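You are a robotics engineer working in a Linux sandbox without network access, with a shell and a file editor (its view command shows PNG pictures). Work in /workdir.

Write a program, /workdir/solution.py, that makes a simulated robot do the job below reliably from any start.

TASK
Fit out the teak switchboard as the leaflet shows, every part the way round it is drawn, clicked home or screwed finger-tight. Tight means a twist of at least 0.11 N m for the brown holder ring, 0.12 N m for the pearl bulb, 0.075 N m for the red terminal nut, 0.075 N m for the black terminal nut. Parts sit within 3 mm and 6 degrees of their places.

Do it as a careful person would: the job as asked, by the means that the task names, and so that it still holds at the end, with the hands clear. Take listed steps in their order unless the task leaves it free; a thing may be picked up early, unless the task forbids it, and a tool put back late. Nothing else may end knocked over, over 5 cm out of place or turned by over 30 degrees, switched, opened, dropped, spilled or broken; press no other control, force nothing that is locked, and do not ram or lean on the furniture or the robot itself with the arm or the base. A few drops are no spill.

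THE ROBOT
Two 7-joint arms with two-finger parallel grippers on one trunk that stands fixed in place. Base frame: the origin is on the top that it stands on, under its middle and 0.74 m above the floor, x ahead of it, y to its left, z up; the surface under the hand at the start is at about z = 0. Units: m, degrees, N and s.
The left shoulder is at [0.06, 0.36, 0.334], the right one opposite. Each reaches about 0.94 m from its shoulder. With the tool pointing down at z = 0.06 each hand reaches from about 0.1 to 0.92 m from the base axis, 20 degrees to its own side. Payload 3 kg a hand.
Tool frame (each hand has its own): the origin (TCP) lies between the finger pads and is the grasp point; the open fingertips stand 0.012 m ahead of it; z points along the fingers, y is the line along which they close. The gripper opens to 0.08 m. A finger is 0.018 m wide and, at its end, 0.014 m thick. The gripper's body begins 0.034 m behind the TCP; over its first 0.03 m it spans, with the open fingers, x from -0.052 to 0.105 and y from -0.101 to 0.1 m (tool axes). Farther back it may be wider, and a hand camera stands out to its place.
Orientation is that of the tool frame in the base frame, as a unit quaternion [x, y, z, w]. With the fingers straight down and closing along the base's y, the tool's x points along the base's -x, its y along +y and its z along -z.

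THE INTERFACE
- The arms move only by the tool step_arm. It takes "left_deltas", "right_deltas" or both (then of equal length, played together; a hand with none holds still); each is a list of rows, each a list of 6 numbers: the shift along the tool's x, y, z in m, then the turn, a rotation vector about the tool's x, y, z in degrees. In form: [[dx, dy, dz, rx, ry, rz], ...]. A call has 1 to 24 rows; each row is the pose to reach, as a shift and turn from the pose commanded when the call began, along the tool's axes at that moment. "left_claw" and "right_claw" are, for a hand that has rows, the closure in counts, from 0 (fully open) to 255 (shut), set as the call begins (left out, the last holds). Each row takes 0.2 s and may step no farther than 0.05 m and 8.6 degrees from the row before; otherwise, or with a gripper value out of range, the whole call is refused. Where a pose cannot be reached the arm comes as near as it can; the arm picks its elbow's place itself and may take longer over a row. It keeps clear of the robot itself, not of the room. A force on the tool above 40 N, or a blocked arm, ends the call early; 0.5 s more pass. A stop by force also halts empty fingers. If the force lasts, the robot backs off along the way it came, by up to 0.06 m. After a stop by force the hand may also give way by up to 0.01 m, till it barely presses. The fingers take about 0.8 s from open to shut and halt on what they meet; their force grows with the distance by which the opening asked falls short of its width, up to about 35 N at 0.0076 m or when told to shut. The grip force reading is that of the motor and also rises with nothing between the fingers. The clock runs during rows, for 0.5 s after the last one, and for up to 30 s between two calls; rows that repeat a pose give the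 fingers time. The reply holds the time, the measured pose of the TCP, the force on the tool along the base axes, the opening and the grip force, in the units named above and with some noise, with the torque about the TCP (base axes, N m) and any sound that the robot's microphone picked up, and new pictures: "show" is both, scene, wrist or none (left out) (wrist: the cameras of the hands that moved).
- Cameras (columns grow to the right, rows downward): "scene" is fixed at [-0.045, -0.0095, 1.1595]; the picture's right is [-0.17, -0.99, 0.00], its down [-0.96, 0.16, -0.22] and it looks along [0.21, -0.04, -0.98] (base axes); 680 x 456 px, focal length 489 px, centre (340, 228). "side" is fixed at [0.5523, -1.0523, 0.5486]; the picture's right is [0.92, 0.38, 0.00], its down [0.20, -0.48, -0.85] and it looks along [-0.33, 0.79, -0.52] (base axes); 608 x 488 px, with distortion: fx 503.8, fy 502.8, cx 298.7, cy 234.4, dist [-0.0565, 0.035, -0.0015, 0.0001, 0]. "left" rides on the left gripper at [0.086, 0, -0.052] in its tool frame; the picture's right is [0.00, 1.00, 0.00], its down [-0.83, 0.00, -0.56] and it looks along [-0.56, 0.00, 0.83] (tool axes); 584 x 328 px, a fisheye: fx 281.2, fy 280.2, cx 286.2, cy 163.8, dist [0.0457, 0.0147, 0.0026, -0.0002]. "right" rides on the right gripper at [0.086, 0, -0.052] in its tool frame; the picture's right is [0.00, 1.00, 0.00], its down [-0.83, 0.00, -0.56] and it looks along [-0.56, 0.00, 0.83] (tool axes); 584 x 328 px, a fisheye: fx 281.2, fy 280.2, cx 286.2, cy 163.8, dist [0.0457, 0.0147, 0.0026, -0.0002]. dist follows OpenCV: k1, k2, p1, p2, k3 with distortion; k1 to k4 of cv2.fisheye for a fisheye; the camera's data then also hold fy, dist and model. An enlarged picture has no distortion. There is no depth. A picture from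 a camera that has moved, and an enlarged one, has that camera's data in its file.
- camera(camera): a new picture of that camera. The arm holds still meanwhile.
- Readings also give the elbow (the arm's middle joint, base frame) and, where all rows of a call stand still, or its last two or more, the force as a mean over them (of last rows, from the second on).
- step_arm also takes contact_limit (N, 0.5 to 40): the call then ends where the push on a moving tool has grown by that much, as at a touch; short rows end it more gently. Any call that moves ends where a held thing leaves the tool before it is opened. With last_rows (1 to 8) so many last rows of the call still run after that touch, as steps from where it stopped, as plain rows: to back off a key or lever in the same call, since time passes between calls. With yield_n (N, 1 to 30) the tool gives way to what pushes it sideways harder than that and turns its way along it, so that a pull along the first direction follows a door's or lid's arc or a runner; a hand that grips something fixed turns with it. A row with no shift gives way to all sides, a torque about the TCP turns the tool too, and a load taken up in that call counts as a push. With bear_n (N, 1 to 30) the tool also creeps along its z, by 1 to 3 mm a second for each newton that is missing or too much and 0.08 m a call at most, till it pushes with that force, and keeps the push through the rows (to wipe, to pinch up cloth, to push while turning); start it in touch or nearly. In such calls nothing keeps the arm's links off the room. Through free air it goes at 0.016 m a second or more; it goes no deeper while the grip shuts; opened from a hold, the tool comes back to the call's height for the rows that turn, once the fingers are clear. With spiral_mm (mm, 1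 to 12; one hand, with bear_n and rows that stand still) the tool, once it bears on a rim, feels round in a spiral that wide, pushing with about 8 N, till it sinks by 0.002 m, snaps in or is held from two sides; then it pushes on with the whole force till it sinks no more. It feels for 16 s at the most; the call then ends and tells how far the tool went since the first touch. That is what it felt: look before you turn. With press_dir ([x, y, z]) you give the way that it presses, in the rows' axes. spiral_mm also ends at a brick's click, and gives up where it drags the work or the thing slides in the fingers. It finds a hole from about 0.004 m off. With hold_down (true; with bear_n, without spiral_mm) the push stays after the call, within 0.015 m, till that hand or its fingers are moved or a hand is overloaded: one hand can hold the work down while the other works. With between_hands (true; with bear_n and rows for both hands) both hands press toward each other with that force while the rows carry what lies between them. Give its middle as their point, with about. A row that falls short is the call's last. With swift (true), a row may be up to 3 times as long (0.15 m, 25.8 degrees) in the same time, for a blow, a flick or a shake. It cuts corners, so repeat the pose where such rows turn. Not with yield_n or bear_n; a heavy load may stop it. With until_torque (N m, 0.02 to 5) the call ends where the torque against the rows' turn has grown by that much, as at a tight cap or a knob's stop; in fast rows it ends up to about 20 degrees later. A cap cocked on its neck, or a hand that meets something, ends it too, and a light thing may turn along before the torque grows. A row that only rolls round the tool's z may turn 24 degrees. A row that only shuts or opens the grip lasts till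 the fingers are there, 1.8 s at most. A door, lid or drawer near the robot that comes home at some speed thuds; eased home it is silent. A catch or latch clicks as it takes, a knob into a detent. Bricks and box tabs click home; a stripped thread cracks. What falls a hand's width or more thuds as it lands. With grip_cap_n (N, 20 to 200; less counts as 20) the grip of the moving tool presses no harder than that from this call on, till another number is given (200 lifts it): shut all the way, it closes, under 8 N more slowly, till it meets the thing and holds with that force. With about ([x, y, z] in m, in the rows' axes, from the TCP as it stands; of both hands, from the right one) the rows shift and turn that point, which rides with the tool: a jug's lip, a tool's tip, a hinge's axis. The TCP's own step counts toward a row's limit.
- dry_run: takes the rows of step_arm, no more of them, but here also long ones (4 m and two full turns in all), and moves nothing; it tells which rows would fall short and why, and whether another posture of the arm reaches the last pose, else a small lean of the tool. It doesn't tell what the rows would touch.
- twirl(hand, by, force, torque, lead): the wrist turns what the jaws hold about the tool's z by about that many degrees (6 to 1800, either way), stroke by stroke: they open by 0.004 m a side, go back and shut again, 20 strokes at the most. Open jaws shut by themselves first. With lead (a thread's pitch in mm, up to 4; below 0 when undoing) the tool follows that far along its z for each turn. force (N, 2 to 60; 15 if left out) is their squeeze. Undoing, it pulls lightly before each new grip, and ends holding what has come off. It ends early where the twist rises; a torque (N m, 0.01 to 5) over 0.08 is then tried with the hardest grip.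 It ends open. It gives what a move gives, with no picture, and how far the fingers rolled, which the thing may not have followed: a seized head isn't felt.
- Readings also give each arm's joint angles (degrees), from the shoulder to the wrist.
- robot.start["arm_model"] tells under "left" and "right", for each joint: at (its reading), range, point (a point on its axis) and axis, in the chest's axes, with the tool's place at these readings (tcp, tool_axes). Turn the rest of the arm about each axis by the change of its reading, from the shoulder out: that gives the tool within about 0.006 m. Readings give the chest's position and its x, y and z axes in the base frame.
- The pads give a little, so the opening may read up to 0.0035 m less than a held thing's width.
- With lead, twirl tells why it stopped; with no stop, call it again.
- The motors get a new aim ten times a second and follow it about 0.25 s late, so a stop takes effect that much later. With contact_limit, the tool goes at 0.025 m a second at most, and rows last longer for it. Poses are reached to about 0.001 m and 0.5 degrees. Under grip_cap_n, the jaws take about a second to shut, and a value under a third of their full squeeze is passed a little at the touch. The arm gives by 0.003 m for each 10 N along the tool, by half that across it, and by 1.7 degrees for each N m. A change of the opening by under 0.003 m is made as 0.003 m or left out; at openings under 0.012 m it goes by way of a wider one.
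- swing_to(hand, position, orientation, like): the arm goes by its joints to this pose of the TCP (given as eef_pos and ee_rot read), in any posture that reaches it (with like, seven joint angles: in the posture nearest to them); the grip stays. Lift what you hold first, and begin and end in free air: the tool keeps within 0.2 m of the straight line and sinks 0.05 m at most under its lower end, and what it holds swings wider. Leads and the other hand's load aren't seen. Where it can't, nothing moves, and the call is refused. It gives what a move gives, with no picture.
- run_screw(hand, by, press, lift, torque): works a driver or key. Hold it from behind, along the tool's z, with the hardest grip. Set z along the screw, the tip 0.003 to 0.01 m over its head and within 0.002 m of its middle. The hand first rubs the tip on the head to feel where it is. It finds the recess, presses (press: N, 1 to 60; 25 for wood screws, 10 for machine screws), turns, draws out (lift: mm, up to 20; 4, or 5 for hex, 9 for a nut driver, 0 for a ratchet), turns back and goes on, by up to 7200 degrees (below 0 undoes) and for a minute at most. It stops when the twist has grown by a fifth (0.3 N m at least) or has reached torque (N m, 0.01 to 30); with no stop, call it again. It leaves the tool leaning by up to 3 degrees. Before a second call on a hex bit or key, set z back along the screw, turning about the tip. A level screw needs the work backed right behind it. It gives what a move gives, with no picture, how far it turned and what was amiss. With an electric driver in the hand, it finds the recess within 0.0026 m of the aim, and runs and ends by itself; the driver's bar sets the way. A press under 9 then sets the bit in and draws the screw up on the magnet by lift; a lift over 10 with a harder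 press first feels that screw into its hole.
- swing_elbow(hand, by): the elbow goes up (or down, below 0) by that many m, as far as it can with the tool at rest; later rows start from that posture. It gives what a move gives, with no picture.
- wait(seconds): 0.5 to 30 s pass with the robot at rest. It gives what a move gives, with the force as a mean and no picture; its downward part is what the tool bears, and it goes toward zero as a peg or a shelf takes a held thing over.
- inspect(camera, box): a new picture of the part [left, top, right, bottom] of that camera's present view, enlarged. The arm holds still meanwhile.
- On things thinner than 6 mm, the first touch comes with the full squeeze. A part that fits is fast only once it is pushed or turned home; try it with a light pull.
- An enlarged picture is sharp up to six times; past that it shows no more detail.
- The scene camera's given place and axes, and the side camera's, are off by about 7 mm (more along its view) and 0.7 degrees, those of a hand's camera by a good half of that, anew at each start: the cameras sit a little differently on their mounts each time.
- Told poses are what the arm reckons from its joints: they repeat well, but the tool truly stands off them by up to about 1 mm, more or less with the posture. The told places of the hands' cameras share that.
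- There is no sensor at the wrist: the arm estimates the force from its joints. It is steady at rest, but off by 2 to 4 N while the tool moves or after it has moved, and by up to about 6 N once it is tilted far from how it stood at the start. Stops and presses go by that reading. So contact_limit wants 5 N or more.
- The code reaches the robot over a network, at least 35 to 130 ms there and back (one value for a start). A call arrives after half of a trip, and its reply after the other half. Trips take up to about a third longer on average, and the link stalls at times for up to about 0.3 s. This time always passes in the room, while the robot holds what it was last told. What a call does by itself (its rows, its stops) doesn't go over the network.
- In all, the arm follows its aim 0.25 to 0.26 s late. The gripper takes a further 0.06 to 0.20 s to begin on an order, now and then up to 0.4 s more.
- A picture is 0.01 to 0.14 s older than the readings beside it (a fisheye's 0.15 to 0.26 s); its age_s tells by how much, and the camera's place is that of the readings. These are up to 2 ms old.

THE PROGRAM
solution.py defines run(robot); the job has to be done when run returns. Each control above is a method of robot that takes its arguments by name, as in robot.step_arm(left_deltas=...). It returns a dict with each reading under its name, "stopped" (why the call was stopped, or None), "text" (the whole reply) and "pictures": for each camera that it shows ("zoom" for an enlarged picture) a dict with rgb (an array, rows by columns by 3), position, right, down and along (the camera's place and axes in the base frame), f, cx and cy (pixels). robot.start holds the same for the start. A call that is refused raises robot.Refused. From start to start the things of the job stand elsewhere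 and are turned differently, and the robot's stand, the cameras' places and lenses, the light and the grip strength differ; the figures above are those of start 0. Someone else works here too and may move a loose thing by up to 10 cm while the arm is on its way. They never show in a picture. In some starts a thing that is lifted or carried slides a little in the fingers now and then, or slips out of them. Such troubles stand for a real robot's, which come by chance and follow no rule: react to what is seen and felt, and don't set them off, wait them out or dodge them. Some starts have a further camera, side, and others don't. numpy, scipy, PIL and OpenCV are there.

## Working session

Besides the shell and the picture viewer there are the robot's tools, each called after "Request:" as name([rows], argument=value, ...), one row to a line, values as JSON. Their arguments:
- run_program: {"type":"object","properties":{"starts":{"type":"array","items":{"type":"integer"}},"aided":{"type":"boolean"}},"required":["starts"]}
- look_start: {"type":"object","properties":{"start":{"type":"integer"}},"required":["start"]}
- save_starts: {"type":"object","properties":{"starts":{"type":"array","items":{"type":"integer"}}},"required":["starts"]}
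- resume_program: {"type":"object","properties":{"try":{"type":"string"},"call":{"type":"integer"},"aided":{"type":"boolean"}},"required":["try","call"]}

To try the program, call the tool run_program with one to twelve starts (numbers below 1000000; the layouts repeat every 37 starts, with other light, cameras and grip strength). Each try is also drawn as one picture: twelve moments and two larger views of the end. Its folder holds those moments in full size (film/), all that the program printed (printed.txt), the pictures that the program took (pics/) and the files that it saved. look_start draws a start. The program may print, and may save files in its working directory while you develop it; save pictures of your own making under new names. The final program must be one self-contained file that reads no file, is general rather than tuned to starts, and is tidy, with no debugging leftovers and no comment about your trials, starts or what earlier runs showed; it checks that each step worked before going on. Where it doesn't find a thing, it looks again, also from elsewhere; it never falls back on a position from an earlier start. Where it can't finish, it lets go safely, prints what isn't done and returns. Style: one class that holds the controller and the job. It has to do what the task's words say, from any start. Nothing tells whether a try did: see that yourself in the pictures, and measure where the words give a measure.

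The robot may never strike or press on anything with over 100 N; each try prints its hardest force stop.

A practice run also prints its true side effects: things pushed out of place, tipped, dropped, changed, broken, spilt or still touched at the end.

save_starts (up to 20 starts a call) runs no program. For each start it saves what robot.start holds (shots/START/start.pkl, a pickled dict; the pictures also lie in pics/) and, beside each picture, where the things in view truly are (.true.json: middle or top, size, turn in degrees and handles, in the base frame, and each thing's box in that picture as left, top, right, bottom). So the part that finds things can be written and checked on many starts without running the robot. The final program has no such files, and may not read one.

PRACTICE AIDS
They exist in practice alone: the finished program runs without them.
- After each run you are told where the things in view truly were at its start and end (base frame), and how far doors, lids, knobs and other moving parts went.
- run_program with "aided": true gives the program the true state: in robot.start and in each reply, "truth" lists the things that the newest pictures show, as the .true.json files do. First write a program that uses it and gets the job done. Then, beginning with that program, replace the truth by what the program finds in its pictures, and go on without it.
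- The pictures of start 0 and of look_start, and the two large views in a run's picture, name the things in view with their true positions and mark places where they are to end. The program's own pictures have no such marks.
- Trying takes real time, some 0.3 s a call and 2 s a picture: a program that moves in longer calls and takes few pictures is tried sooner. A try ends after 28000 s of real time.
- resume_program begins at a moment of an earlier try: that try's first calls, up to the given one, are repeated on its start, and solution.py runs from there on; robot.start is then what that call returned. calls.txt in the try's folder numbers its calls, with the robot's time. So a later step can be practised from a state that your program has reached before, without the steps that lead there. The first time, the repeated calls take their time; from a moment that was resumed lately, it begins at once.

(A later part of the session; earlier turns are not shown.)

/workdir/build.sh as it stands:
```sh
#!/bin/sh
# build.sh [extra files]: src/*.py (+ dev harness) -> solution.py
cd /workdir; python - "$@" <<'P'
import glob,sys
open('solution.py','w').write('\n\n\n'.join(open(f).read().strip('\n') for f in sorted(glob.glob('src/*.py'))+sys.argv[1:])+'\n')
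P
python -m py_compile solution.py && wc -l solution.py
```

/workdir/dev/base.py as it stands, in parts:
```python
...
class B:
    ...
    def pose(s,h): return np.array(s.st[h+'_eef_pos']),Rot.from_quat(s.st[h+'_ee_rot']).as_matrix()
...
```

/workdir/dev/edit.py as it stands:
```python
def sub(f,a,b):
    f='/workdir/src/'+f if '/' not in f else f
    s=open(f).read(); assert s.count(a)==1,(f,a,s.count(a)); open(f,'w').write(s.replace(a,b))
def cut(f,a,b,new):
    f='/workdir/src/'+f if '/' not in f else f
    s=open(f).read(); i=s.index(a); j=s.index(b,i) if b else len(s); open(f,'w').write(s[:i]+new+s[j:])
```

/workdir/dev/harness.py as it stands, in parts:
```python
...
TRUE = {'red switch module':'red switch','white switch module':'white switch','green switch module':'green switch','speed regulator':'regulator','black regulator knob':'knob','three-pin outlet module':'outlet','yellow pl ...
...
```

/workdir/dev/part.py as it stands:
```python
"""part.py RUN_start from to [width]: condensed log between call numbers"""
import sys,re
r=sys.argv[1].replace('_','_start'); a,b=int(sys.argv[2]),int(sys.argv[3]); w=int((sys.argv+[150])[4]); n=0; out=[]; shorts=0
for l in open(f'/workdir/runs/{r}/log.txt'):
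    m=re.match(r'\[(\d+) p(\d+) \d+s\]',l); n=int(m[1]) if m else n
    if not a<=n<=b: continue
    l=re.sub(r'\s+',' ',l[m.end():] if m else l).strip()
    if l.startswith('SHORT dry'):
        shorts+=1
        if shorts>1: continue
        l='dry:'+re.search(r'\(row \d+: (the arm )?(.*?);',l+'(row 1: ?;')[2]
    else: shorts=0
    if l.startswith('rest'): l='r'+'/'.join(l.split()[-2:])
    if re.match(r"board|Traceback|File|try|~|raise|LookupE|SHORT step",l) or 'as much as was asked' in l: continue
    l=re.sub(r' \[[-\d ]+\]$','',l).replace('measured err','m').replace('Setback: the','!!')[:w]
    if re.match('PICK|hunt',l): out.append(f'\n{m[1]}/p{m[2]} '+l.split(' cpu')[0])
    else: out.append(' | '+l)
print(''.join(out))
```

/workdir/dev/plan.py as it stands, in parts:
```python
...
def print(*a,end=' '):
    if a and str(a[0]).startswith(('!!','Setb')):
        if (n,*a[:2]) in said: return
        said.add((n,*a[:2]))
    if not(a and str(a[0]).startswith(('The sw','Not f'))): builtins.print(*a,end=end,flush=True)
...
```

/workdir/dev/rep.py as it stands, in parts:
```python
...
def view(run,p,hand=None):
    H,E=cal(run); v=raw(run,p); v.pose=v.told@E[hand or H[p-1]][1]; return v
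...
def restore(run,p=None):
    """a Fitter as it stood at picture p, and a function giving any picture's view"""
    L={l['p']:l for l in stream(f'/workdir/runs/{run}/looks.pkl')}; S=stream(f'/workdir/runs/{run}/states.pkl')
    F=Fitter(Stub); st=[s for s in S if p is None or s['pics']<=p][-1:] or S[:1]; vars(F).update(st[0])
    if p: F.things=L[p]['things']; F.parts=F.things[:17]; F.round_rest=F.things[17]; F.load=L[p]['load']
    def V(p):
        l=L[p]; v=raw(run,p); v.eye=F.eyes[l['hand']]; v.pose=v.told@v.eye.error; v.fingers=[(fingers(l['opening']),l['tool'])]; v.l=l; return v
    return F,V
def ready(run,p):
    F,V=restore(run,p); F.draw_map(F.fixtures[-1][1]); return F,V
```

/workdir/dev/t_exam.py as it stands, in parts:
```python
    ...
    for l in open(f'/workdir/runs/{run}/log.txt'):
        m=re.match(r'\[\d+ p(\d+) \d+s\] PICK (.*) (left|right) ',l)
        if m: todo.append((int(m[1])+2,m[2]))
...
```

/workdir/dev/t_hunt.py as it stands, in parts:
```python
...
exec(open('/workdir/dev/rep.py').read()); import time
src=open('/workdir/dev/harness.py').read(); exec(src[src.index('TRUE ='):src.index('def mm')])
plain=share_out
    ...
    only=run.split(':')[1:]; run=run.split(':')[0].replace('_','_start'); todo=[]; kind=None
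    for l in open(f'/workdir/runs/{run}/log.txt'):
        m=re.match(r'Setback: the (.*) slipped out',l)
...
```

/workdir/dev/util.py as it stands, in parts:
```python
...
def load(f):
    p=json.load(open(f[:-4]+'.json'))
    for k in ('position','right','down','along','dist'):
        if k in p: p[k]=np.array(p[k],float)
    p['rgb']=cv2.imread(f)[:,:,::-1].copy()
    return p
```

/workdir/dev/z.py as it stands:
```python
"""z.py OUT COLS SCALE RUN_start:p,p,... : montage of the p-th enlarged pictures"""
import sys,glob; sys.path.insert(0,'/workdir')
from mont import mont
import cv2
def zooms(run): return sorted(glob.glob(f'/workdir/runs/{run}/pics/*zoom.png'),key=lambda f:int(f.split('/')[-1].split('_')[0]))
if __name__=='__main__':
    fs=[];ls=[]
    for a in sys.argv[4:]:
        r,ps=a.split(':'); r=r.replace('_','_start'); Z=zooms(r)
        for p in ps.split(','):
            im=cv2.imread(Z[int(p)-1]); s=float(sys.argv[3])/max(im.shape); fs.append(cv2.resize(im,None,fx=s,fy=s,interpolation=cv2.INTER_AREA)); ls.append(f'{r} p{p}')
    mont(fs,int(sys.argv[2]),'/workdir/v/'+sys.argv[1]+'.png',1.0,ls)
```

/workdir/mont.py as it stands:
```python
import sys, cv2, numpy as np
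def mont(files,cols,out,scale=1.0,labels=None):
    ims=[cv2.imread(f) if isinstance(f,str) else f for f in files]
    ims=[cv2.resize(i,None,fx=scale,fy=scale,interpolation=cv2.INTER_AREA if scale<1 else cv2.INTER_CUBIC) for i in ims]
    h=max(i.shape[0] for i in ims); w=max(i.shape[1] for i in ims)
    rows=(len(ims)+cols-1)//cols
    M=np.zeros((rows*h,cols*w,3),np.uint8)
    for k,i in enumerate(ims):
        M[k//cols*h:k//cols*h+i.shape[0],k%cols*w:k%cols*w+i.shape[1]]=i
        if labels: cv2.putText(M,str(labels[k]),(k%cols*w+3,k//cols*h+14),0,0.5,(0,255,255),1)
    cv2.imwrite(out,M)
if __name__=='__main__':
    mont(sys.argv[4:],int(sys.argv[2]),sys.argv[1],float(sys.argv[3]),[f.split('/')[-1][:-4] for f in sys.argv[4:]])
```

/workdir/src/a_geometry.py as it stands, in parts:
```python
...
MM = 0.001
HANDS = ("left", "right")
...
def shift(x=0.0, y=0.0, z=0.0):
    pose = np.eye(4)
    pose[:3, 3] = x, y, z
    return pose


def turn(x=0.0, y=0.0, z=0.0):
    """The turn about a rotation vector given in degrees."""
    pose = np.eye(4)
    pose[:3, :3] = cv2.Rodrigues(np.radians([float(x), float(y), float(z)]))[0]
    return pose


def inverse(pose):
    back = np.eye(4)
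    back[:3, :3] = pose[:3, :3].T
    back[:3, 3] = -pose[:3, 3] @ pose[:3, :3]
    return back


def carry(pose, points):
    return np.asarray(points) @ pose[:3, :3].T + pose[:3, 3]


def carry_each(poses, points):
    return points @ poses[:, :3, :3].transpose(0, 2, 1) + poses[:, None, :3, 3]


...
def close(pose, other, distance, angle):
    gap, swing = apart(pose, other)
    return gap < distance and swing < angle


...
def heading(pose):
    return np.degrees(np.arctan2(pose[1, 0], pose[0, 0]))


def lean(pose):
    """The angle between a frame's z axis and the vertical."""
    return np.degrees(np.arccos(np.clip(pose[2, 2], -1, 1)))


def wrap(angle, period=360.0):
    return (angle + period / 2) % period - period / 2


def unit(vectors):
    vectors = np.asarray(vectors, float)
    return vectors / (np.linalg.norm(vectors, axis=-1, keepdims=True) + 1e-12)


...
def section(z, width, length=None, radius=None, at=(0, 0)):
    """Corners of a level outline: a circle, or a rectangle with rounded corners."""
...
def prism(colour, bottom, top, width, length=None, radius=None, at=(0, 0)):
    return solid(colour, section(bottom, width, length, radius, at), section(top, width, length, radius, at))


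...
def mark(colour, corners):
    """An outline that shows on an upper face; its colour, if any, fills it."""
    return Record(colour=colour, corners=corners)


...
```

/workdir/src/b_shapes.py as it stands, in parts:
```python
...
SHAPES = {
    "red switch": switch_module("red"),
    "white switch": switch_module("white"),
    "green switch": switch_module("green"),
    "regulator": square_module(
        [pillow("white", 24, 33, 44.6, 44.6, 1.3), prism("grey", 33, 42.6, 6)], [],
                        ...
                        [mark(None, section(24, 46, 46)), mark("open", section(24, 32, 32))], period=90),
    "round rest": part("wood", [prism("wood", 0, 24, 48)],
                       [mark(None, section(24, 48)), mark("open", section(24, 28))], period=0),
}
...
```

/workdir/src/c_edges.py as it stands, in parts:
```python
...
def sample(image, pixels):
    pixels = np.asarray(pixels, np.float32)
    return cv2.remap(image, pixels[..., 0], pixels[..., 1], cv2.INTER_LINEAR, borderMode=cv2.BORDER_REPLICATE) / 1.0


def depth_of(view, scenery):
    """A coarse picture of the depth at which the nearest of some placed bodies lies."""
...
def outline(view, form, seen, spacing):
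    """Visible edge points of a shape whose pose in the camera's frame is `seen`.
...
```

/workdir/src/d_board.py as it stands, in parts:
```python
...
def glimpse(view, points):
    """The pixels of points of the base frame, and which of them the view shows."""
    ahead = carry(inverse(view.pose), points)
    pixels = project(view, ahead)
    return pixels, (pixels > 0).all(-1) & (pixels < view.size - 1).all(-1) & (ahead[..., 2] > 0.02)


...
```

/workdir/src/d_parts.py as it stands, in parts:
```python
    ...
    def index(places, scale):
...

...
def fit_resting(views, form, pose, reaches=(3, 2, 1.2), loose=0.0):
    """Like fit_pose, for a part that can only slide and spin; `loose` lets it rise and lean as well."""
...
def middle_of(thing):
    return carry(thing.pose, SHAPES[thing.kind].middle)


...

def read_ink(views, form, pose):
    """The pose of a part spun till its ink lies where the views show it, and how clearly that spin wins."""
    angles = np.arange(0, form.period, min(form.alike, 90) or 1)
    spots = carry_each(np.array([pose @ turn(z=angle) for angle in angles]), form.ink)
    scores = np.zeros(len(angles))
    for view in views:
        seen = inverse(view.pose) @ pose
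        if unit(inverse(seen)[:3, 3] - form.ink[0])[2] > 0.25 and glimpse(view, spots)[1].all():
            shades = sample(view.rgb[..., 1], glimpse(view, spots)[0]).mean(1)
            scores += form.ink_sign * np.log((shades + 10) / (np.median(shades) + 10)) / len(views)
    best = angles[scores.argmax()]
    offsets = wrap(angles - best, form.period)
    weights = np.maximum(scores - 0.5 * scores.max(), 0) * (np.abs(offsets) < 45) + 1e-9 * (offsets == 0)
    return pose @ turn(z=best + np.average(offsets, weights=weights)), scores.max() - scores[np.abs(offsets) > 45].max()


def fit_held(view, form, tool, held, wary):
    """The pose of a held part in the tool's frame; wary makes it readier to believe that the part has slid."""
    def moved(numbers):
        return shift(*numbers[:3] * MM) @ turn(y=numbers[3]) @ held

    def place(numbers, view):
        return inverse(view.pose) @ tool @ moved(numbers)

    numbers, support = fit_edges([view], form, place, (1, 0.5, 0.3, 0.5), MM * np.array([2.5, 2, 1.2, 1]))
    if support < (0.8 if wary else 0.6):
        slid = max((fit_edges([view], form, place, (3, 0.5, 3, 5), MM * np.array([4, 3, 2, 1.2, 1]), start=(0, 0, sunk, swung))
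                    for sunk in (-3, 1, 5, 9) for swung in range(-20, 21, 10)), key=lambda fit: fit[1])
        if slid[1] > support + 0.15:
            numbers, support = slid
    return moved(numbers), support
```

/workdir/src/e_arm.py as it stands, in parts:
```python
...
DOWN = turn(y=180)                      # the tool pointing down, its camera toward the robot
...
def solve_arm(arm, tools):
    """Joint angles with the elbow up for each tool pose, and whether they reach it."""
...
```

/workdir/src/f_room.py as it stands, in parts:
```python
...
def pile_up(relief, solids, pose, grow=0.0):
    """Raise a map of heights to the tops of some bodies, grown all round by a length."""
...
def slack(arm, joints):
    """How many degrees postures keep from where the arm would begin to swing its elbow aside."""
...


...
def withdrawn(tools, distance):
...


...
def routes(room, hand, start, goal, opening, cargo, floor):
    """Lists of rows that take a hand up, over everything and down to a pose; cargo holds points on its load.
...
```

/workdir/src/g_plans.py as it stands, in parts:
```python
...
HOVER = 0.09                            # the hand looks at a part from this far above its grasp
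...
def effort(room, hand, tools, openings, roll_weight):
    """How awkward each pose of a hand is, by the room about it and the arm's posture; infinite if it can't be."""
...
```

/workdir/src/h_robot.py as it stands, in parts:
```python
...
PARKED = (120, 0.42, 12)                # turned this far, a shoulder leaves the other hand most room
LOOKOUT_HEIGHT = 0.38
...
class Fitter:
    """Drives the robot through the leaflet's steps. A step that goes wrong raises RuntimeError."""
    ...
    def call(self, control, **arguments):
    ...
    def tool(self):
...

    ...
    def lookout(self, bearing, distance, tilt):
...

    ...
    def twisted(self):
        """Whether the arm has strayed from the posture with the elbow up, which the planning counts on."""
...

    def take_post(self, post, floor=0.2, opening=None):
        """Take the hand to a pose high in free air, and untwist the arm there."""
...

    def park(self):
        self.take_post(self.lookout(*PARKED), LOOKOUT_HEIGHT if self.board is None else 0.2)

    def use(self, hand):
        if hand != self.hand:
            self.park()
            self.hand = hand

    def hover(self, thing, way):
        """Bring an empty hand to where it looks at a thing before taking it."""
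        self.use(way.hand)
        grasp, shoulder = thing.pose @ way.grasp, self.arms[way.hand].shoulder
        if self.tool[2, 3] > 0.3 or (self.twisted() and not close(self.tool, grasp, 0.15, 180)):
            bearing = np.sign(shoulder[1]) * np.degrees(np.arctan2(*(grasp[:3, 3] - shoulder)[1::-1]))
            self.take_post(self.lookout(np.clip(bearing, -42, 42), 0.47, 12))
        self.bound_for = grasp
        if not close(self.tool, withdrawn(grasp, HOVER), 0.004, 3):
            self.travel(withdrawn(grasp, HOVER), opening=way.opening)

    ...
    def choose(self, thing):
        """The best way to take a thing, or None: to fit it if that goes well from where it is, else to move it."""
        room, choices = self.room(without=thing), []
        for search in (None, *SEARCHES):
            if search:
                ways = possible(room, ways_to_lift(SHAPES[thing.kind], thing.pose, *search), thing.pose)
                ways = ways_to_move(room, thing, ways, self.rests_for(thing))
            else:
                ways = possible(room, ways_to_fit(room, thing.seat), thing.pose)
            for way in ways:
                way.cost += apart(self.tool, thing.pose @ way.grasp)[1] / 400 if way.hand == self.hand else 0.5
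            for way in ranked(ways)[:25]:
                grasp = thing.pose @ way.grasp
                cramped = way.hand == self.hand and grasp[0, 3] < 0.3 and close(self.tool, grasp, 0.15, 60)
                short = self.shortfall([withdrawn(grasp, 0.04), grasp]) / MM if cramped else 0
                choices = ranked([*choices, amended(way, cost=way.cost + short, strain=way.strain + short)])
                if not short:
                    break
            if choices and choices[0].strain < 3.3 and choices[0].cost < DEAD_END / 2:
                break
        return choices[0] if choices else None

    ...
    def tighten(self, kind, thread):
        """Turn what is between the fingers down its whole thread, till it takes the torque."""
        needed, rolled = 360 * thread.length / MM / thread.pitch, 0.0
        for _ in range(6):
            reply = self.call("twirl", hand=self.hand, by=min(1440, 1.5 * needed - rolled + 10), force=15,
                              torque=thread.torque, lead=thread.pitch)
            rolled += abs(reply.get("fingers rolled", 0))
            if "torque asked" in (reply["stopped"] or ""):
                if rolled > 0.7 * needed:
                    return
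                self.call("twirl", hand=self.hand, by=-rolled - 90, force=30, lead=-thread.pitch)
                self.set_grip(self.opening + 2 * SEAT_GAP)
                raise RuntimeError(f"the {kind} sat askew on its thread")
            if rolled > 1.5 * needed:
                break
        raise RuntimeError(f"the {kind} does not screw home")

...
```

View /workdir/v/a.png

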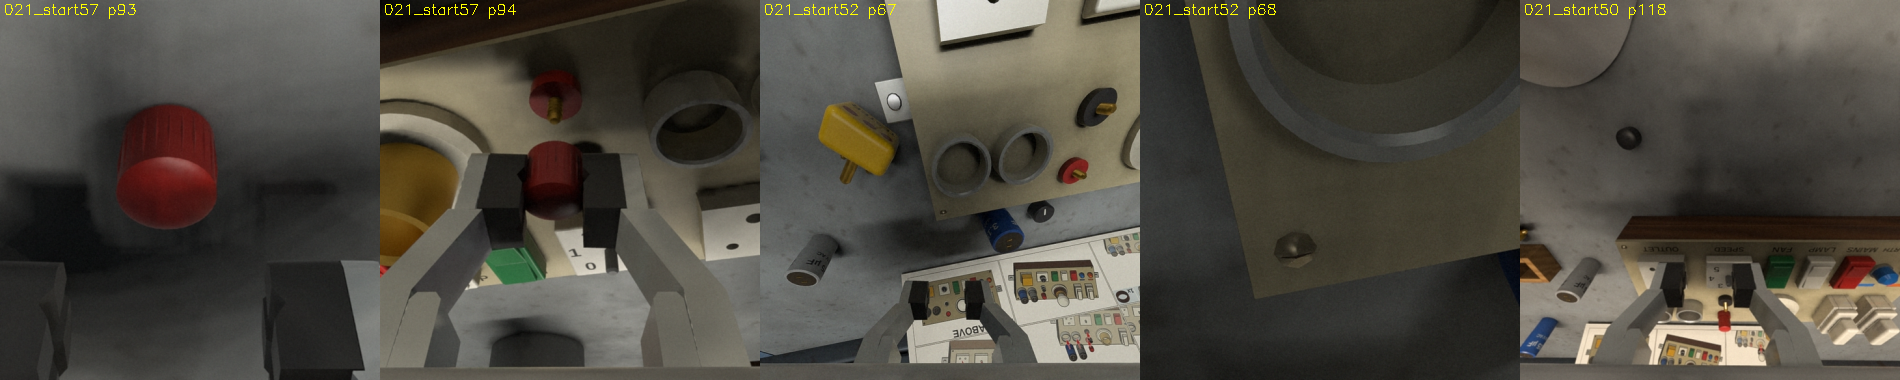

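```bash
cd /workdir; python dev/sum.py 021 | grep -v "neither hand\|face of the red\|NONE round rest$" | cut -c1-150; for d in runs/021_*; do echo -n "$d $(grep -o "snap" $d/log.txt | wc -l)/$(grep -c "heard.*pop" $d/log.txt); "; done
```

```text
== 021_start50
  5/p0 : FORCE (plain)
  226/p52 regulator: let go off [0.  0.5 6.3]
  349/p77 fuse carrier: Setback: the fuse carrier slipped out of the fingers.
  427/p98 fuse carrier: load err [-0.8  0.2  5.1] yaw 0 tilt 7
  429/p98 fuse carrier: let go off [ 0.3 -0.6  5.9]
  479/p106 orange pilot light: FORCE
  537/p116 black nut: Setback: the fingers missed the black nut.
  548/p118 black nut: Setback: the black nut has moved.
  1141/p278 black nut: NONE black nut
  1378/p342 black nut: NONE black nut
  1437/p358 black nut: Stopped: no way to go on was found.
  1437/p358 black nut: Not fitted: black nut, grey capacitor, blue capacitor, tester, knob, holder ring, bulb.
  1437/p358 black nut: real 3812 cpu 304 MB 262
== 021_start52
  591/p111 red nut: Stopped: no way to go on was found.
  591/p111 red nut: Not fitted: red nut, black nut, grey capacitor, blue capacitor, tester, knob, holder ring, bulb.
  591/p111 red nut: real 1563 cpu 72 MB 236
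== 021_start55
  309/p57 fuse carrier: measured err [3.1 1.3 0. ] yaw -0 tilt 0
  383/p71 blue pilot light: no click
  383/p71 blue pilot light: held [-1.3 -0.4 -2.7] 6.7 0.71
  389/p72 blue pilot light: no click
  595/p105 knob: held [-9.6  0.5  8.7] -2.9 1.0
  600/p107 knob: load err [ -0.3  -0.7 -12.9] yaw -2 tilt 0
  672/p119 bulb: real 2743 cpu 60 MB 234
== 021_start57
  324/p69 red nut: heard: thud'
  324/p69 red nut: Setback: the red nut slipped out of the fingers.
  447/p94 red nut: Setback: the red nut does not screw home.
  460/p96 red nut: measured err [13.5 19.9 11.2] yaw -0 tilt 90
  460/p96 red nut: Setback: the red nut is not where it seemed to be.
  935/p216 red nut: Setback: the red nut is hemmed in.
  1050/p248 red nut: NONE red nut
  1109/p264 red nut: Stopped: no way to go on was found.
  1109/p264 red nut: Not fitted: red nut, black nut, grey capacitor, blue capacitor, tester, knob, holder ring, bulb.
  1109/p264 red nut: real 2644 cpu 150 MB 239
== 021_start60
  2/p0 : FORCE (plain)
  7/p0 : Setback: the left hand does not get into free air.
  9/p0 : FORCE (plain)
  190/p35 green switch: Setback: the green switch is not where it seemed to be.
  707/p140 tester: no click
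  793/p157 bulb: real 2829 cpu 79 MB 235
== 021_start64
  119/p23 red switch: held [-0.2 -0.4  4.4] 0.5 0.89
  171/p34 green switch: NONE fuse carrier,holder ring
  209/p43 regulator: NONE holder ring
  345/p79 fuse carrier: held [-0.1  0.1  3.5] 0.4 0.9
  509/p105 black nut: no click
  713/p144 bulb: real 2729 cpu 84 MB 236
== 021_start65
  459/p88 knob: measured err [-1.2 -2.8  0.1] yaw 35 tilt 0
  459/p88 knob: measured err [-1.2 -2.8  0.1] yaw -9 tilt 0
  543/p107 bulb: Setback: the round rest is not where it seemed to be.
  571/p115 bulb: real 2245 cpu 57 MB 234
== 021_start66
  108/p26 white switch: Setback: the white switch is not where it seemed to be.
  266/p63 outlet: held [-0.8  0.1  2.9] -0.8 0.97
  335/p76 fuse carrier: Setback: the left hand did not get through: stopped in row 5 (left hand): the held thing left the tool; the commanded pose is 
  433/p100 orange pilot light: FORCE
  496/p113 red nut: no click
  697/p155 bulb: held [-0.2  0.6  1.1] -22.3 0.72
  700/p156 bulb: load err [ 5.6 -0.6  0.3] yaw 0 tilt 5
  700/p156 bulb: Setback: the bulb has shifted in the fingers.
  700/p156 bulb: Setback: the round rest is not where it seemed to be.
  708/p159 bulb: held [-1.   0.7  0.6] 0.2 0.56
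  739/p164 bulb: real 2822 cpu 75 MB 256
== 021_start67
  192/p35 regulator: held [ 0.8 -0.5  3.8] 0.5 0.96
  285/p52 fuse carrier: Setback: the right hand did not get through: stopped in row 4 (right hand): the held thing left the tool; the commanded pose i
  513/p101 grey capacitor: Setback: the grey capacitor slipped out of the fingers.
  578/p118 grey capacitor: Setback: the grey capacitor is not where it seemed to be.
  714/p149 blue capacitor: Setback: the left hand did not get through: it fell short.
  795/p164 tester: NONE s knob,round rest
  796/p165 tester: measured err [-1.   3.   0.3] yaw 180 tilt 13
  811/p168 tester: no click
  945/p201 bulb: real 3129 cpu 133 MB 244
== 021_start70
  589/p113 bulb: real 2359 cpu 49 MB 237
== 021_start72
  136/p24 red switch: board [-0.7  1.8] 0.83
  153/p27 white switch: measured err [ 2.6  1.2 -0.4] yaw -0 tilt 0
  160/p28 white switch: board [-0.7 -1.6] 0.75
  209/p36 regulator: board [ 0.1 -1.9] 0.68
  321/p57 orange pilot light: no click
  327/p57 orange pilot light: heard: snap'
  328/p57 orange pilot light: no click
  343/p60 blue pilot light: measured err [ 2.7  0.8 -0.3] yaw 0 tilt 0
  378/p66 blue pilot light: let go off [-0.2  2.8  0.2]
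  400/p70 red nut: load err [ 3.7 -1.4 -0.1] yaw -0 tilt 1
  400/p70 red nut: board [ 1.3 -1.6] 0.8
  415/p73 black nut: measured err [ 2.8 -1.5 -0.5] yaw -0 tilt 0
  421/p74 black nut: board [ 1.6 -1.3] 0.57
  424/p74 black nut: no click
  427/p75 black nut: load err [ 4.2 -2.  -0.1] yaw 0 tilt 0
  430/p75 black nut: no click
  445/p78 grey capacitor: measured err [ 0.4 -2.6  0. ] yaw -3 tilt 0
  451/p79 grey capacitor: board [-0.6 -2.5] 0.81
  470/p83 blue capacitor: board [-0.2 -1.8] 0.71
  512/p93 tester: no click
  561/p102 holder ring: load err [ 3.3 -0.8  0. ] yaw -0 tilt 0
  597/p110 bulb: load err [ 2.7 -0.3  0.8] yaw 0 tilt 0
  600/p110 bulb: real 2425 cpu 52 MB 242
== 021_start73
  91/p22 red switch: Setback: the red switch is not where it seemed to be.
  264/p61 regulator: let go off [-0.2 -0.   5.5]
  280/p65 regulator: no click
  321/p72 fuse carrier: Setback: the fuse carrier slipped out of the fingers.
  700/p156 bulb: real 2563 cpu 86 MB 237
runs/021_start50 9/0; runs/021_start52 9/0; runs/021_start55 13/0; runs/021_start57 9/0; runs/021_start60 13/0; runs/021_start64 13/0; runs/021_start65 13/0; runs/021_start66 13/0; runs/021_start67 13/0; runs/021_start70 13/0; runs/021_start72 13/0; runs/021_start73 13/0; 
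```

```bash
cd /workdir; ls runs/021_start57; grep -E "^ *(441|442)\b" runs/021_start57/calls.txt | cut -c1-600; head -12 runs/021_start60/log.txt | cut -c1-330;  head -4 runs/021_start50/log.txt | cut -c1-330; grep -l "^\[[0-9]\{1,2\} p[0-9] .*passed its limit" runs/0{13,16,19,21}*/log.txt; cat > /tmp/t4.py <<'E'
exec(open('/workdir/dev/rep.py').read())
F,V=ready('021_start57',94); T=V(94).l['tool']; a=F.arms['right']
for r in range(-180,181,45): j,ok=solve_arm(a,(shift(z=-.02)@T@turn(z=r))[None]); print(r,j.round(),ok,slack(a,j))
print(a.limits)
for n in range(37):
    s=pickle.load(open(f'/workdir/shots/{n}/start.pkl','rb')); print(n,*[(np.int32(np.array(s[h+'_eef_pos'])*1e3).tolist(),int(s[h+'_joint angles'][6])) for h in HANDS],end='; ') if n in(0,13,20,23,32,1,2,3) else 0
for r in('021_start50','021_start60'):
    F,V=ready(r,30); print(F.fixtures[-1][1][:3,3],F.board[:3,3])
E
OMP_NUM_THREADS=1 python /tmp/t4.py
```

```text
calls.txt
film
film.png
log.txt
looks.pkl
pics
printed.txt
solution.py
states.pkl
441 671.8 s step_arm
442 694.3 s twirl
[2 p0 2s]    step_arm  the force on the tool passed its limit at 40 N (the readings are from after the stop) []  [654.4 124.3 381.5] 80.0
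[6 p0 5s]    step_arm  the force on the tool passed its limit at 40 N (the readings are from after the stop) []  [654.6 142.6 382.4] 80.0
[7 p0 6s]    swing_to  the force on the tool passed its limit at 40 N (the readings are from after the stop) []  [652.3 173.2 376.8] 80.0
Setback: the left hand does not get into free air.
[9 p0 8s]    step_arm  the force on the tool passed its limit at 40 N (the readings are from after the stop) []  [652.5 194.4 380.6] 80.0
[13 p0 10s]    step_arm  the force on the tool passed its limit at 40 N (the readings are from after the stop) []  [652.7 210.2 381.3] 80.0
   cal [280.3 -79.9  41.8] -89.95 [ -1.1  -0.9 -10.3] 0.9
[80 p16 105s]   SHORT step_arm 24 left [  6 794 362] [-163   98  126  119  -68  132   40] left hand out of reach, approached as far as the arm can: row 17 (row 17: joint 1, 2 at its end (1 is at the shoulder); short by 0.02 m and 5.0 degrees)
[83 p16 107s]   SHORT dry_run 6 left [  6 794 362] [-163   98  126  119  -67  132   40] left hand would fall short: row 1, 2, 3, 4, 5, 6 (row 1: joint 1, 2 at its end (1 is at the shoulder); short by 0.027 m and 6.0 degrees; another posture of the arm reaches the last pose)
[84 p16 107s]   SHORT dry_run 6 left [  6 794 362] [-163   98  126  119  -67  132   40] left hand would fall short: row 1, 2, 3, 4, 5, 6 (row 1: joint 1, 2 at its end (1 is at the shoulder); short by 0.027 m and 6.0 degrees; another posture of the arm reaches the last pose)
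[85 p16 107s]   SHORT dry_run 12 left [  6 794 362] [-163   98  126  119  -67  132   40] left hand would fall short: row 1, 2, 3, 4, 5, 6, 7, 8, 9, 10, 11, 12 (row 1: joint 1, 2 at its end (1 is at the shoulder); short by 0.031 m and 0.0 degrees; another posture of the arm reaches the last pose)
[86 p16 107s]   SHORT dry_run 12 left [  6 794 362] [-163   98  126  119  -67  132   40] left hand would fall short: row 1, 2, 3, 4, 5, 6, 7, 8, 9, 10, 11, 12 (row 1: joint 1, 2 at its end (1 is at the shoulder); short by 0.031 m and 0.0 degrees; another posture of the arm reaches the last pose)
[5 p0 9s]    step_arm  the force on the tool passed its limit at 40 N (the readings are from after the stop) []  [702.7 132.7 380.8] 80.1
[9 p0 12s]    step_arm  the force on the tool passed its limit at 40 N (the readings are from after the stop) []  [703.  150.6 381.2] 80.1
   cal [ 330.2 -180.2   41.8] -89.96 [2.1 1.7 1.3] 0.9
   cal [ 329.5 -179.9   41.8] -89.97 [-0.3 -4.  -0.9] 0.92
runs/021_start50/log.txt
runs/021_start60/log.txt
-180 [[ 35.  11.   0. 156.   1.  13.  49.]] [ True] [15.16]
-135 [[ 35.  11.   0. 156.   1.  13.  94.]] [ True] [-4.05]
-90 [[  25.   11.    9.  156.   -7.   13. -209.]] [False] [-29.]
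-45 [[  35.   11.    0.  156.    1.   13. -176.]] [ True] [4.04]
0 [[  35.   11.    0.  156.    1.   13. -131.]] [ True] [15.17]
45 [[ 35.  11.   0. 156.   1.  13. -86.]] [ True] [15.16]
90 [[ 35.  11.   0. 156.   1.  13. -41.]] [ True] [15.16]
135 [[ 35.  11.   0. 156.   1.  13.   4.]] [ True] [15.16]
180 [[ 35.  11.   0. 156.   1.  13.  49.]] [ True] [15.16]
[[-164.  164.]
 [ -99.   99.]
 [-164.  164.]
 [   6.  174.]
 [-164.  164.]
 [ -33.  179.]
 [-209.  119.]]
0 ([551, 99, 304], 28) ([448, -357, 328], 0); 1 ([526, 233, 326], 14) ([592, -259, 301], 10); 2 ([523, 31, 284], 35) ([492, -439, 346], -10); 3 ([419, 528, 289], -25) ([564, 31, 374], 38); 13 ([558, -49, 328], 40) ([408, -533, 271], -27); 20 ([530, 179, 273], 20) ([501, -233, 343], 14); 23 ([515, 15, 317], 37) ([395, -472, 305], -19); 32 ([482, 48, 368], 36) ([545, -432, 356], -8); [ 0.52 -0.29 -0.  ] [ 0.33 -0.18  0.04]
[ 0.47 -0.08  0.  ] [ 0.28 -0.08  0.04]
```

```bash
cd /workdir; grep "cal " runs/021_start72/log.txt; python dev/part.py 021_72 380 475 120 | cut -c1-700; grep "robot's body" runs/021_start55/log.txt | cut -c1-260 | head -5; echo; grep -h -A8 "PICK grey capacitor .* fit" runs/0{16,21}*/log.txt | grep -o "yaw [-0-9]*" | awk '{printf "%s ",$2}'; echo;  grep -h -A22 "PICK grey capacitor .* fit" runs/0{16,21}*/log.txt | grep "load err" | grep -o "yaw [-0-9]*" | awk '{printf "%s ",$2}'; python dev/z.py a 5 380 021_72:77,78,79 021_65:107 021_66:156
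```

```text
   cal [381.   70.1  41.8] -89.9 [-0.5  3.   2.6] 0.88
   cal [380.7  70.   41.8] -90.17 [-2.5  0.6  2. ] 0.88

380/p66 PICK red nut left fit 1.4 | r0/0.98 | m [ 0.1 -1.4 -0.5] yaw -0 tilt 0 | r0/0.96 | m [-0.3 -2. -0.5] yaw -0 tilt 0 | took left 15.0 lean 1 | held [-0.5 -0. -0.4] -0.2 0.94 | load err [ 3.7 -1.4 -0.1] yaw -0 tilt 1 | twirl [] 1160.0 [436.4 17.2 65.6] 25.5 | twirl [] 900.0 [436.5 17.5 62.8] 24.5 | twirl the twist at the wrist rose to the torque asked for [] 64.0 [436.6 17.2 61.7] 24.5
406/p70 PICK black nut left fit 1.7 | r0/0.94 | m [ 2.3 -1.8 -0.5] yaw -0 tilt 0 | r0/0.84 | m [ 2.8 -1.5 -0.5] yaw -0 tilt 0 | took left 15.0 lean 0 | held [ 1.4 -0. -2.3] -0.9 0.93 | load err [ 1.2 -0.9 2.1] yaw -0 tilt 0 | step_arm bear it sank and bears again, or is held from two sides [] [400.7 16.9 67.3] 14.3 | held [-1.6 -0.5 -0.4] -0.1 0.77 | load err [ 4.2 -2. -0.1] yaw 0 tilt 0 | step_arm bear it sank and bears again, or is held from two sides [] [400.8 16.8 67.5] 14.3 | twirl [] 1160.0 [398.4 17.2 63.2] 24.5 | twirl [] 900.0 [398.3 17.8 62.3] 24.5 | twirl the twist at the wrist rose to the torque asked for [] 102.0 [398.3 17.2 61.6] 24.5
434/p75 PICK grey capacitor left fit 0.8 | r0/0.91 | m [ 0.3 -1.3 0. ] yaw -76 tilt 0 | ink 73 0.31 | r0/0.9 | m [ 0.3 -1.3 0. ] yaw -3 tilt 0 | r0/0.96 | m [ 0.4 -2.6 0. ] yaw -3 tilt 0 | took left 26.2 lean 0 | held [ 0.1 -0.4 -1.1] -0.2 0.87 | load err [ 1. -1.8 0.1] yaw -4 tilt 0 | step_arm bear it sank and bears again, or is held from two sides ['heard: snap'] [416.8 -29.7 82.3] 26.2 | let go [416.6 -29.3 41.8] off [-0.1 -0.2 0.6]
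455/p79 PICK blue capacitor left fit 0.8 | r0/0.97 | measured | ink 166 0.54 | r0/0.97 | measured | r0/0.96 | measured | took left 28.9 lean 0 | held [ 0.2 -0. -1. ] -1.0 0.86 | load | step_arm bear it sank and bears again, or is held from two sides ['heard: snap'] [417.1 -69.2 89.2] 28.9 | let go [417.1 -68.6 41.8] off [-0.2 -0.5 1.4]
474/p83 PICK tester left move 4.0 | r90/0.99 | r90/0.93 | r90/0.85 | r90/0.93 | r90/0.7 | r90/0.68 | r90/0.66 | r90/0.7
[586 p104 1334s]   SHORT dry_run 2 right [ 229 -442   72] [-25   9  -1 158   2  62   0] right hand would fall short: row 2 (row 2: the arm would meet the robot's body; short by 0.005 m and 0.0 degrees; no clear posture reaches the last pose from here; it does 

-6 -0 -0 1 1 1 -0 1 1 74 2 2 -46 -0 -0 -13 1 1 -25 -0 -0 78 -0 -0 -0 -0 -0 29 2 2 88 -1 -1 -1 -1 -1 0 0 0 71 -0 -0 6 1 1 -37 -1 -1 53 0 -65 0 0 -76 -3 -3 62 -0 -0 
-1 0 1 2 -1 1 -0 1 -0 2 -0 0 1 0 1 -0 1 -4 0 
```

View /workdir/v/a.png

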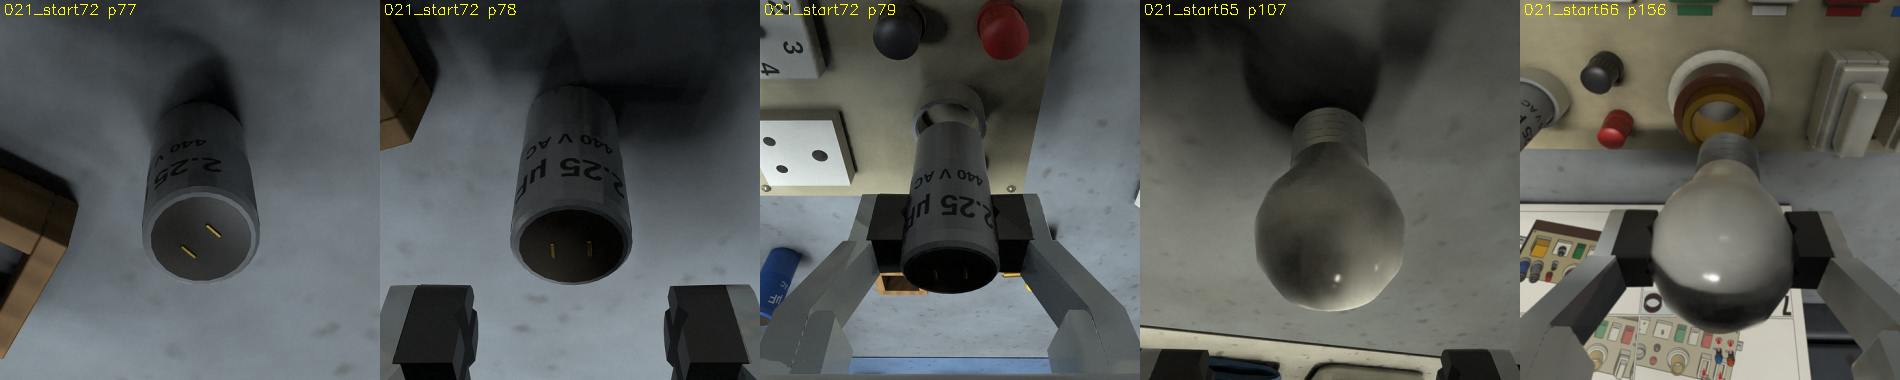

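```bash
cd /workdir; python dev/part.py 021_65 520 560 120 | cut -c1-500; echo; cat > dev/t_ink.py <<'E'
exec(open('/workdir/dev/rep.py').read())
src=open('/workdir/dev/harness.py').read(); exec(src[src.index('TRUE ='):src.index('def mm')])
if not os.path.exists('/tmp/ink.pkl'):
  D=[]
  for f in sorted(glob.glob('/workdir/runs/0*/looks.pkl')):
    run=f.split('/')[3]
    if run[:3] not in('016','019','021'): continue
    F,V=restore(run,22); kind=None; ps=[]
    for l in open(f'/workdir/runs/{run}/log.txt'):
        m=re.match(r'\[\d+ p(\d+) \d+s\] PICK (.*) (left|right) ',l)
        if m: kind=m[2]; ps=[]
        m=re.match(r'\[\d+ p(\d+) \d+s\] +measured',l)
        if m and int(m[1]) not in ps: ps.append(int(m[1]))
        if 'took' in l and kind in('knob','grey capacitor') and len(ps)==2:
            vs=[V(p) for p in ps]; poses=[]
            t=[t for t in vs[1].l['things'] if t.kind==kind][0]; T=[u for u in vs[1].l['truth'] if TRUE.get(u['name'],u['name'])==kind]
            if not T or T[0]['tilt']>3 or lean(t.pose)>5: continue
            for v in vs: v.depth=depth_of(v,v.fingers); poses.append(fit_resting([v],SHAPES[kind],t.pose,(5,4,3,2,1.2,1))[0]); del v.l
            D.append((run,ps,kind,vs,poses,T[0]['yaw']))
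  pickle.dump(D,open('/tmp/ink.pkl','wb'))
D=pickle.load(open('/tmp/ink.pkl','rb'))
def new(view,form,pose,r):
    offs=[shift(x*MM,y*MM) for x in np.linspace(-r,r,5) for y in np.linspace(-r,r,5)]
    return max((read_ink([view],form,pose@o) for o in offs),key=lambda a:a[1])
for kind in('knob','grey capacitor'):
    form=SHAPES[kind]
    for name,fn in(('old',lambda v,p:read_ink([v],form,p)),('.3',lambda v,p:new(v,form,p,.3)),('.6',lambda v,p:new(v,form,p,.6))):
        R=np.array([[(wrap(heading(r[0])-yaw,form.period),r[1]) for r in map(fn,vs,poses)] for _,_,k,vs,poses,yaw in D if k==kind]); E=R[...,0]; E=np.column_stack([E,E.mean(1)])
        print(kind,name,len(E),'rms',np.sqrt((E**2).mean(0)),'max',np.abs(E).max(0),'clear min',R[...,1].min(0))
E
OMP_NUM_THREADS=1 python dev/t_ink.py
```

```text
 | m [ 0.6 -0.9 -0. ] yaw -0 tilt 0 | r0/0.92 | m [ 0.4 -0.9 -0. ] yaw -0 tilt 0 | took right 47.5 lean 0 | held [0.4 0.2 0.4] -0.2 0.84 | load err [ 0.8 -0.3 0.2] yaw -0 tilt 0 | twirl the twist at the wrist rose to the torque asked for [] 1076.0 [416.2 32. 65.6] 72.2
532/p104 PICK bulb right move -2.0 | r0/0.85 | m [ 1.2 -0.7 -0.4] yaw -0 tilt 0 | r0/0.88 | m [ 0.7 -0.1 -0.4] yaw -0 tilt 0 | r0/0.8 | m [ 1. -0.4 -0.4] yaw -0 tilt 0 | took right 42.5 lean 18 | r0/0.34 | !! round rest is not where it seemed to be.
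551/p110 hunt 0s round rest:NONE | held [-0.1 -0.5 -0.1] 0.5 0.76 | load err [ 1. -0.5 -0.1] yaw -0 tilt 0 | let go [ 536. -295.3 0. ] off [ 0.1 -0.2 -0.1]
556/p111 PICK bulb right fit 0.4
559/p112 hunt 0s round rest:NONE | r0/0.92 | m [ 0.7 -1.4 -0.4] yaw 0 tilt 0 | r0/0.92

knob old 46 rms [3.88 3.56 3.04] max [16.33 15.23 11.11] clear min [0.48 0.42]
knob .3 46 rms [3.21 2.76 2.11] max [13.39 13.48  7.89] clear min [0.49 0.46]
knob .6 46 rms [2.96 2.55 2.03] max [11.08  7.9   5.94] clear min [0.54 0.51]
grey capacitor old 44 rms [0.94 1.97 1.34] max [3.32 8.25 5.24] clear min [0.26 0.19]
grey capacitor .3 44 rms [0.53 0.96 0.64] max [1.56 3.52 2.54] clear min [0.29 0.3 ]
grey capacitor .6 44 rms [0.75 1.1  0.7 ] max [2.09 3.65 2.64] clear min [0.29 0.3 ]
```

```bash
cd /workdir; cat > /tmp/t5.py <<'E'
exec(open('/workdir/dev/rep.py').read())
ims=[];ls=[]; form=SHAPES['round rest']; S=[]
for run,ps in(('021_start65',(109,112)),('021_start66',(158,)),('019_start24',(73,76)),('019_start22',(364,366)),('019_start19',(290,))):
    F,V=ready(run,ps[0])
    for p in ps:
        v=V(p); t=v.l['things'][17]; v.depth=depth_of(v,v.fingers); P,s=fit_resting([v],form,t.pose); c=middle_of(t); px,ok=glimpse(v,c); k=v.f/np.linalg.norm(v.pose[:3,3]-c)*.05
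        im=cv2.warpAffine(v.rgb[...,::-1],np.float32([[190/k,0,190-px[0]*190/k],[0,190/k,190-px[1]*190/k]]),(380,380))
        for x,y in (outline(v,form,inverse(v.pose)@P,2*MM)[1]-px)*190/k+190: cv2.circle(im,(int(x),int(y)),1,(0,255,0),-1)
        ims.append(im); ls.append(f'{run[-2:]} {p} {s:.2f}')
mont(ims,4,'/workdir/v/a.png',1.0,ls)
E
OMP_NUM_THREADS=1 python /tmp/t5.py
```

```text
(no output)
```

View /workdir/v/a.png

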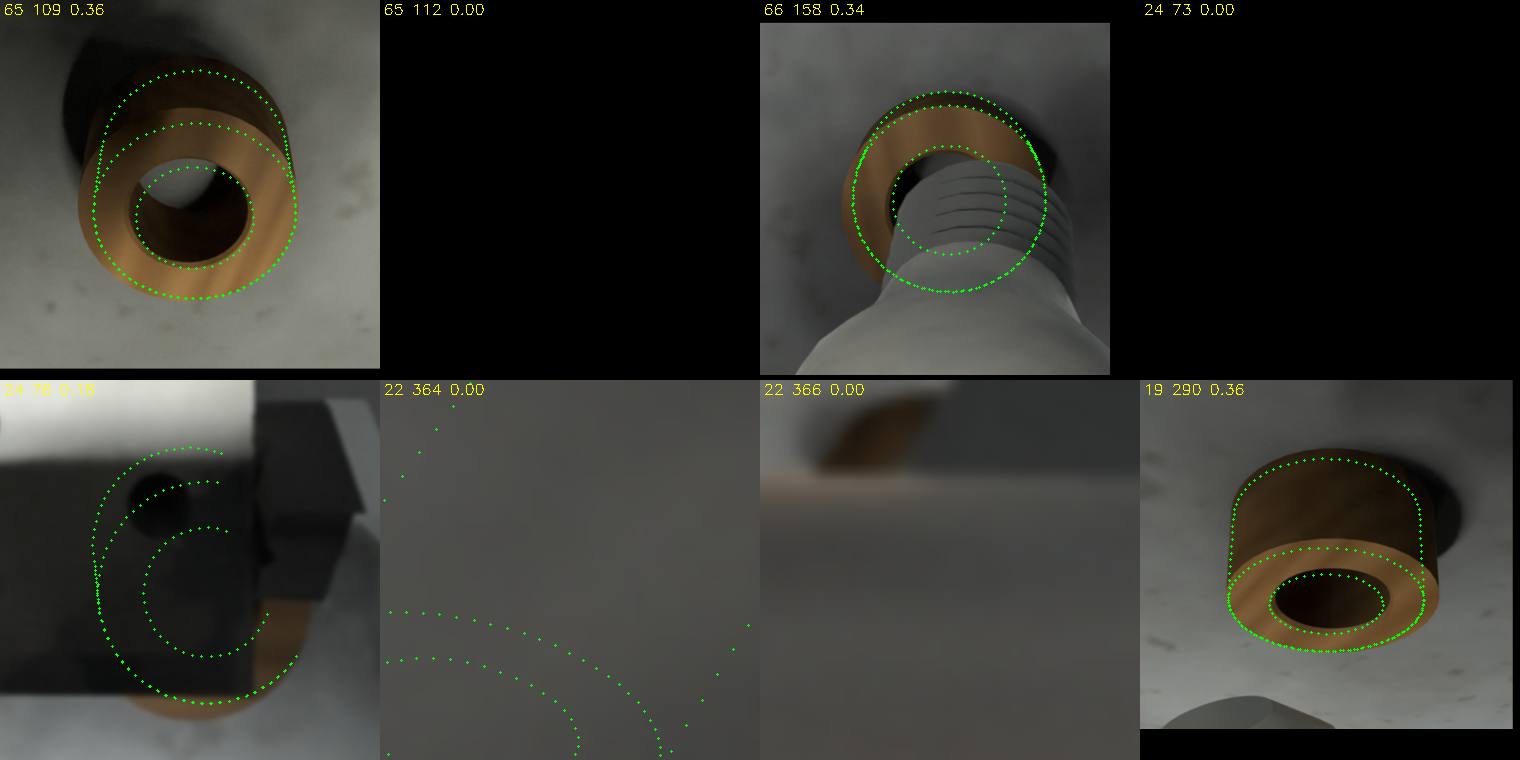

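```bash
cd /workdir; python - <<'E'
exec(open('dev/edit.py').read())
sub('b_shapes.py','[prism("wood", 0, 24, 48)]','[prism("wood", 0, 24, 52)]')
sub('b_shapes.py','mark(None, section(24, 48))','mark(None, section(24, 52))')
cut('d_parts.py','def read_ink(views','\n\ndef fit_held','''def read_ink(view, form, pose):
    """The pose of a part spun till its ink lies where a view shows it, and how clearly that spin wins."""
    angles = np.arange(0, form.period, min(form.alike, 90) or 1)
    spots = carry_each(np.array([turn(z=angle) for angle in angles]), form.ink)
    facing = unit(carry(inverse(pose), view.pose[:3, 3]) - form.ink[0])[2]
    if facing < 0.25 or not glimpse(view, carry(pose, spots))[1].all():
        return pose, 0.0
    readings = []
    for slip in itertools.product(np.linspace(-0.4, 0.4, 5) * MM, repeat=2):
        shades = sample(view.rgb[..., 1], glimpse(view, carry(pose @ shift(*slip), spots))[0]).mean(1)
        scores = form.ink_sign * np.log((shades + 10) / (np.median(shades) + 10))
        best = angles[scores.argmax()]
        offsets = wrap(angles - best, form.period)
        weights = np.maximum(scores - 0.5 * scores.max(), 0) * (np.abs(offsets) < 45) + 1e-9 * (offsets == 0)
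        readings.append((scores.max() - scores[np.abs(offsets) > 45].max(), best + np.average(offsets, weights=weights)))
    clearness, angle = max(readings)
    return pose @ turn(z=angle), clearness
''')
f='src/h_robot.py'; s=open(f).read(); s=s.replace('read_ink([view], ','read_ink(view, '); open(f,'w').write(s)
cut('h_robot.py','    def park(self):','    def use(self','''    def face(self, pose):
        """Take the hand to a lookout that lies toward a pose."""
        shoulder = self.arms[self.hand].shoulder
        bearing = np.sign(shoulder[1]) * np.degrees(np.arctan2(*(pose[:3, 3] - shoulder)[1::-1]))
        self.take_post(self.lookout(np.clip(bearing, -42, 42), 0.45, 12), LOOKOUT_HEIGHT if self.board is None else 0.2)

    def park(self):
        if not close(self.tool, self.lookout(*PARKED), 0.02, 5):
            self.face(self.tool)
            self.take_post(self.lookout(*PARKED), LOOKOUT_HEIGHT)

''')
cut('h_robot.py','        grasp, shoulder = thing.pose @ way.grasp','        self.bound_for = grasp\n','''        grasp = thing.pose @ way.grasp
        if self.tool[2, 3] > 0.3 or (self.twisted() and not close(self.tool, grasp, 0.15, 180)):
            self.face(grasp)
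''')
sub('h_robot.py','            if rolled > 1.5 * needed:\n','            if rolled > 1.5 * needed or self.opening < 0.005:\n')
E
cat > dev/exp_base.py <<'E'
import pickle, time
def run(robot):
    F = Fitter(robot); t0 = time.time(); rng = np.random.default_rng(int(abs(sum(robot.start['pictures']['scene']['position'])) * 1e6)); out = []
    for F.hand in sorted(HANDS, key=lambda hand: -F.readings[hand + "_eef_pos"][2]): F.park()
    wide = F.room(); F.relief[:] = 0
    for solids, pose in F.fixtures: pile_up(F.relief, solids, pose, -4 * MM)
    room = F.room()
    for hand in HANDS:
        F.use(hand); F.take_post(F.lookout(-42, .45, 12), .3, .03); n = 0
        while n < 250 and time.time() - t0 < 420:
            c = [np.zeros(2), *(a.shoulder[:2] for a in F.arms.values())][n % 3]
            for _ in range(30):
                T = []
                for k in range(60):
                    b = np.radians(rng.uniform(-100, 100)); r = rng.uniform(.09, .16) - .035 * (n % 3 == 0)
                    T.append(shift(*(c + r * np.array([np.cos(b), np.sin(b)])), rng.uniform(.017, .035)) @ turn(z=rng.uniform(0, 360)) @ turn(y=rng.uniform(-55, 55)) @ DOWN)
                T = np.array(T); T = T[effort(room, hand, T, np.full(len(T), .03), 0) < np.inf]
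                if len(T): break
            n += 1
            for g in T[:1]:
                rows = next(routes(room, hand, F.tool, withdrawn(g, HOVER), .03, np.zeros((0, 3)), 0), None)
                if rows:
                    rows = rows[::-1][::1 + len(rows) // 8][::-1] + [withdrawn(g, .04), g]
                    try: out.append((hand, n % 3, g, len(rows), F.call('dry_run', **F.rows(rows))['text']))
                    except RuntimeError: pass
    pickle.dump(out, open('probe.pkl', 'wb')); print(len(out), time.time() - t0)
E
./build.sh dev/exp_base.py
```

```text
1934 solution.py
```

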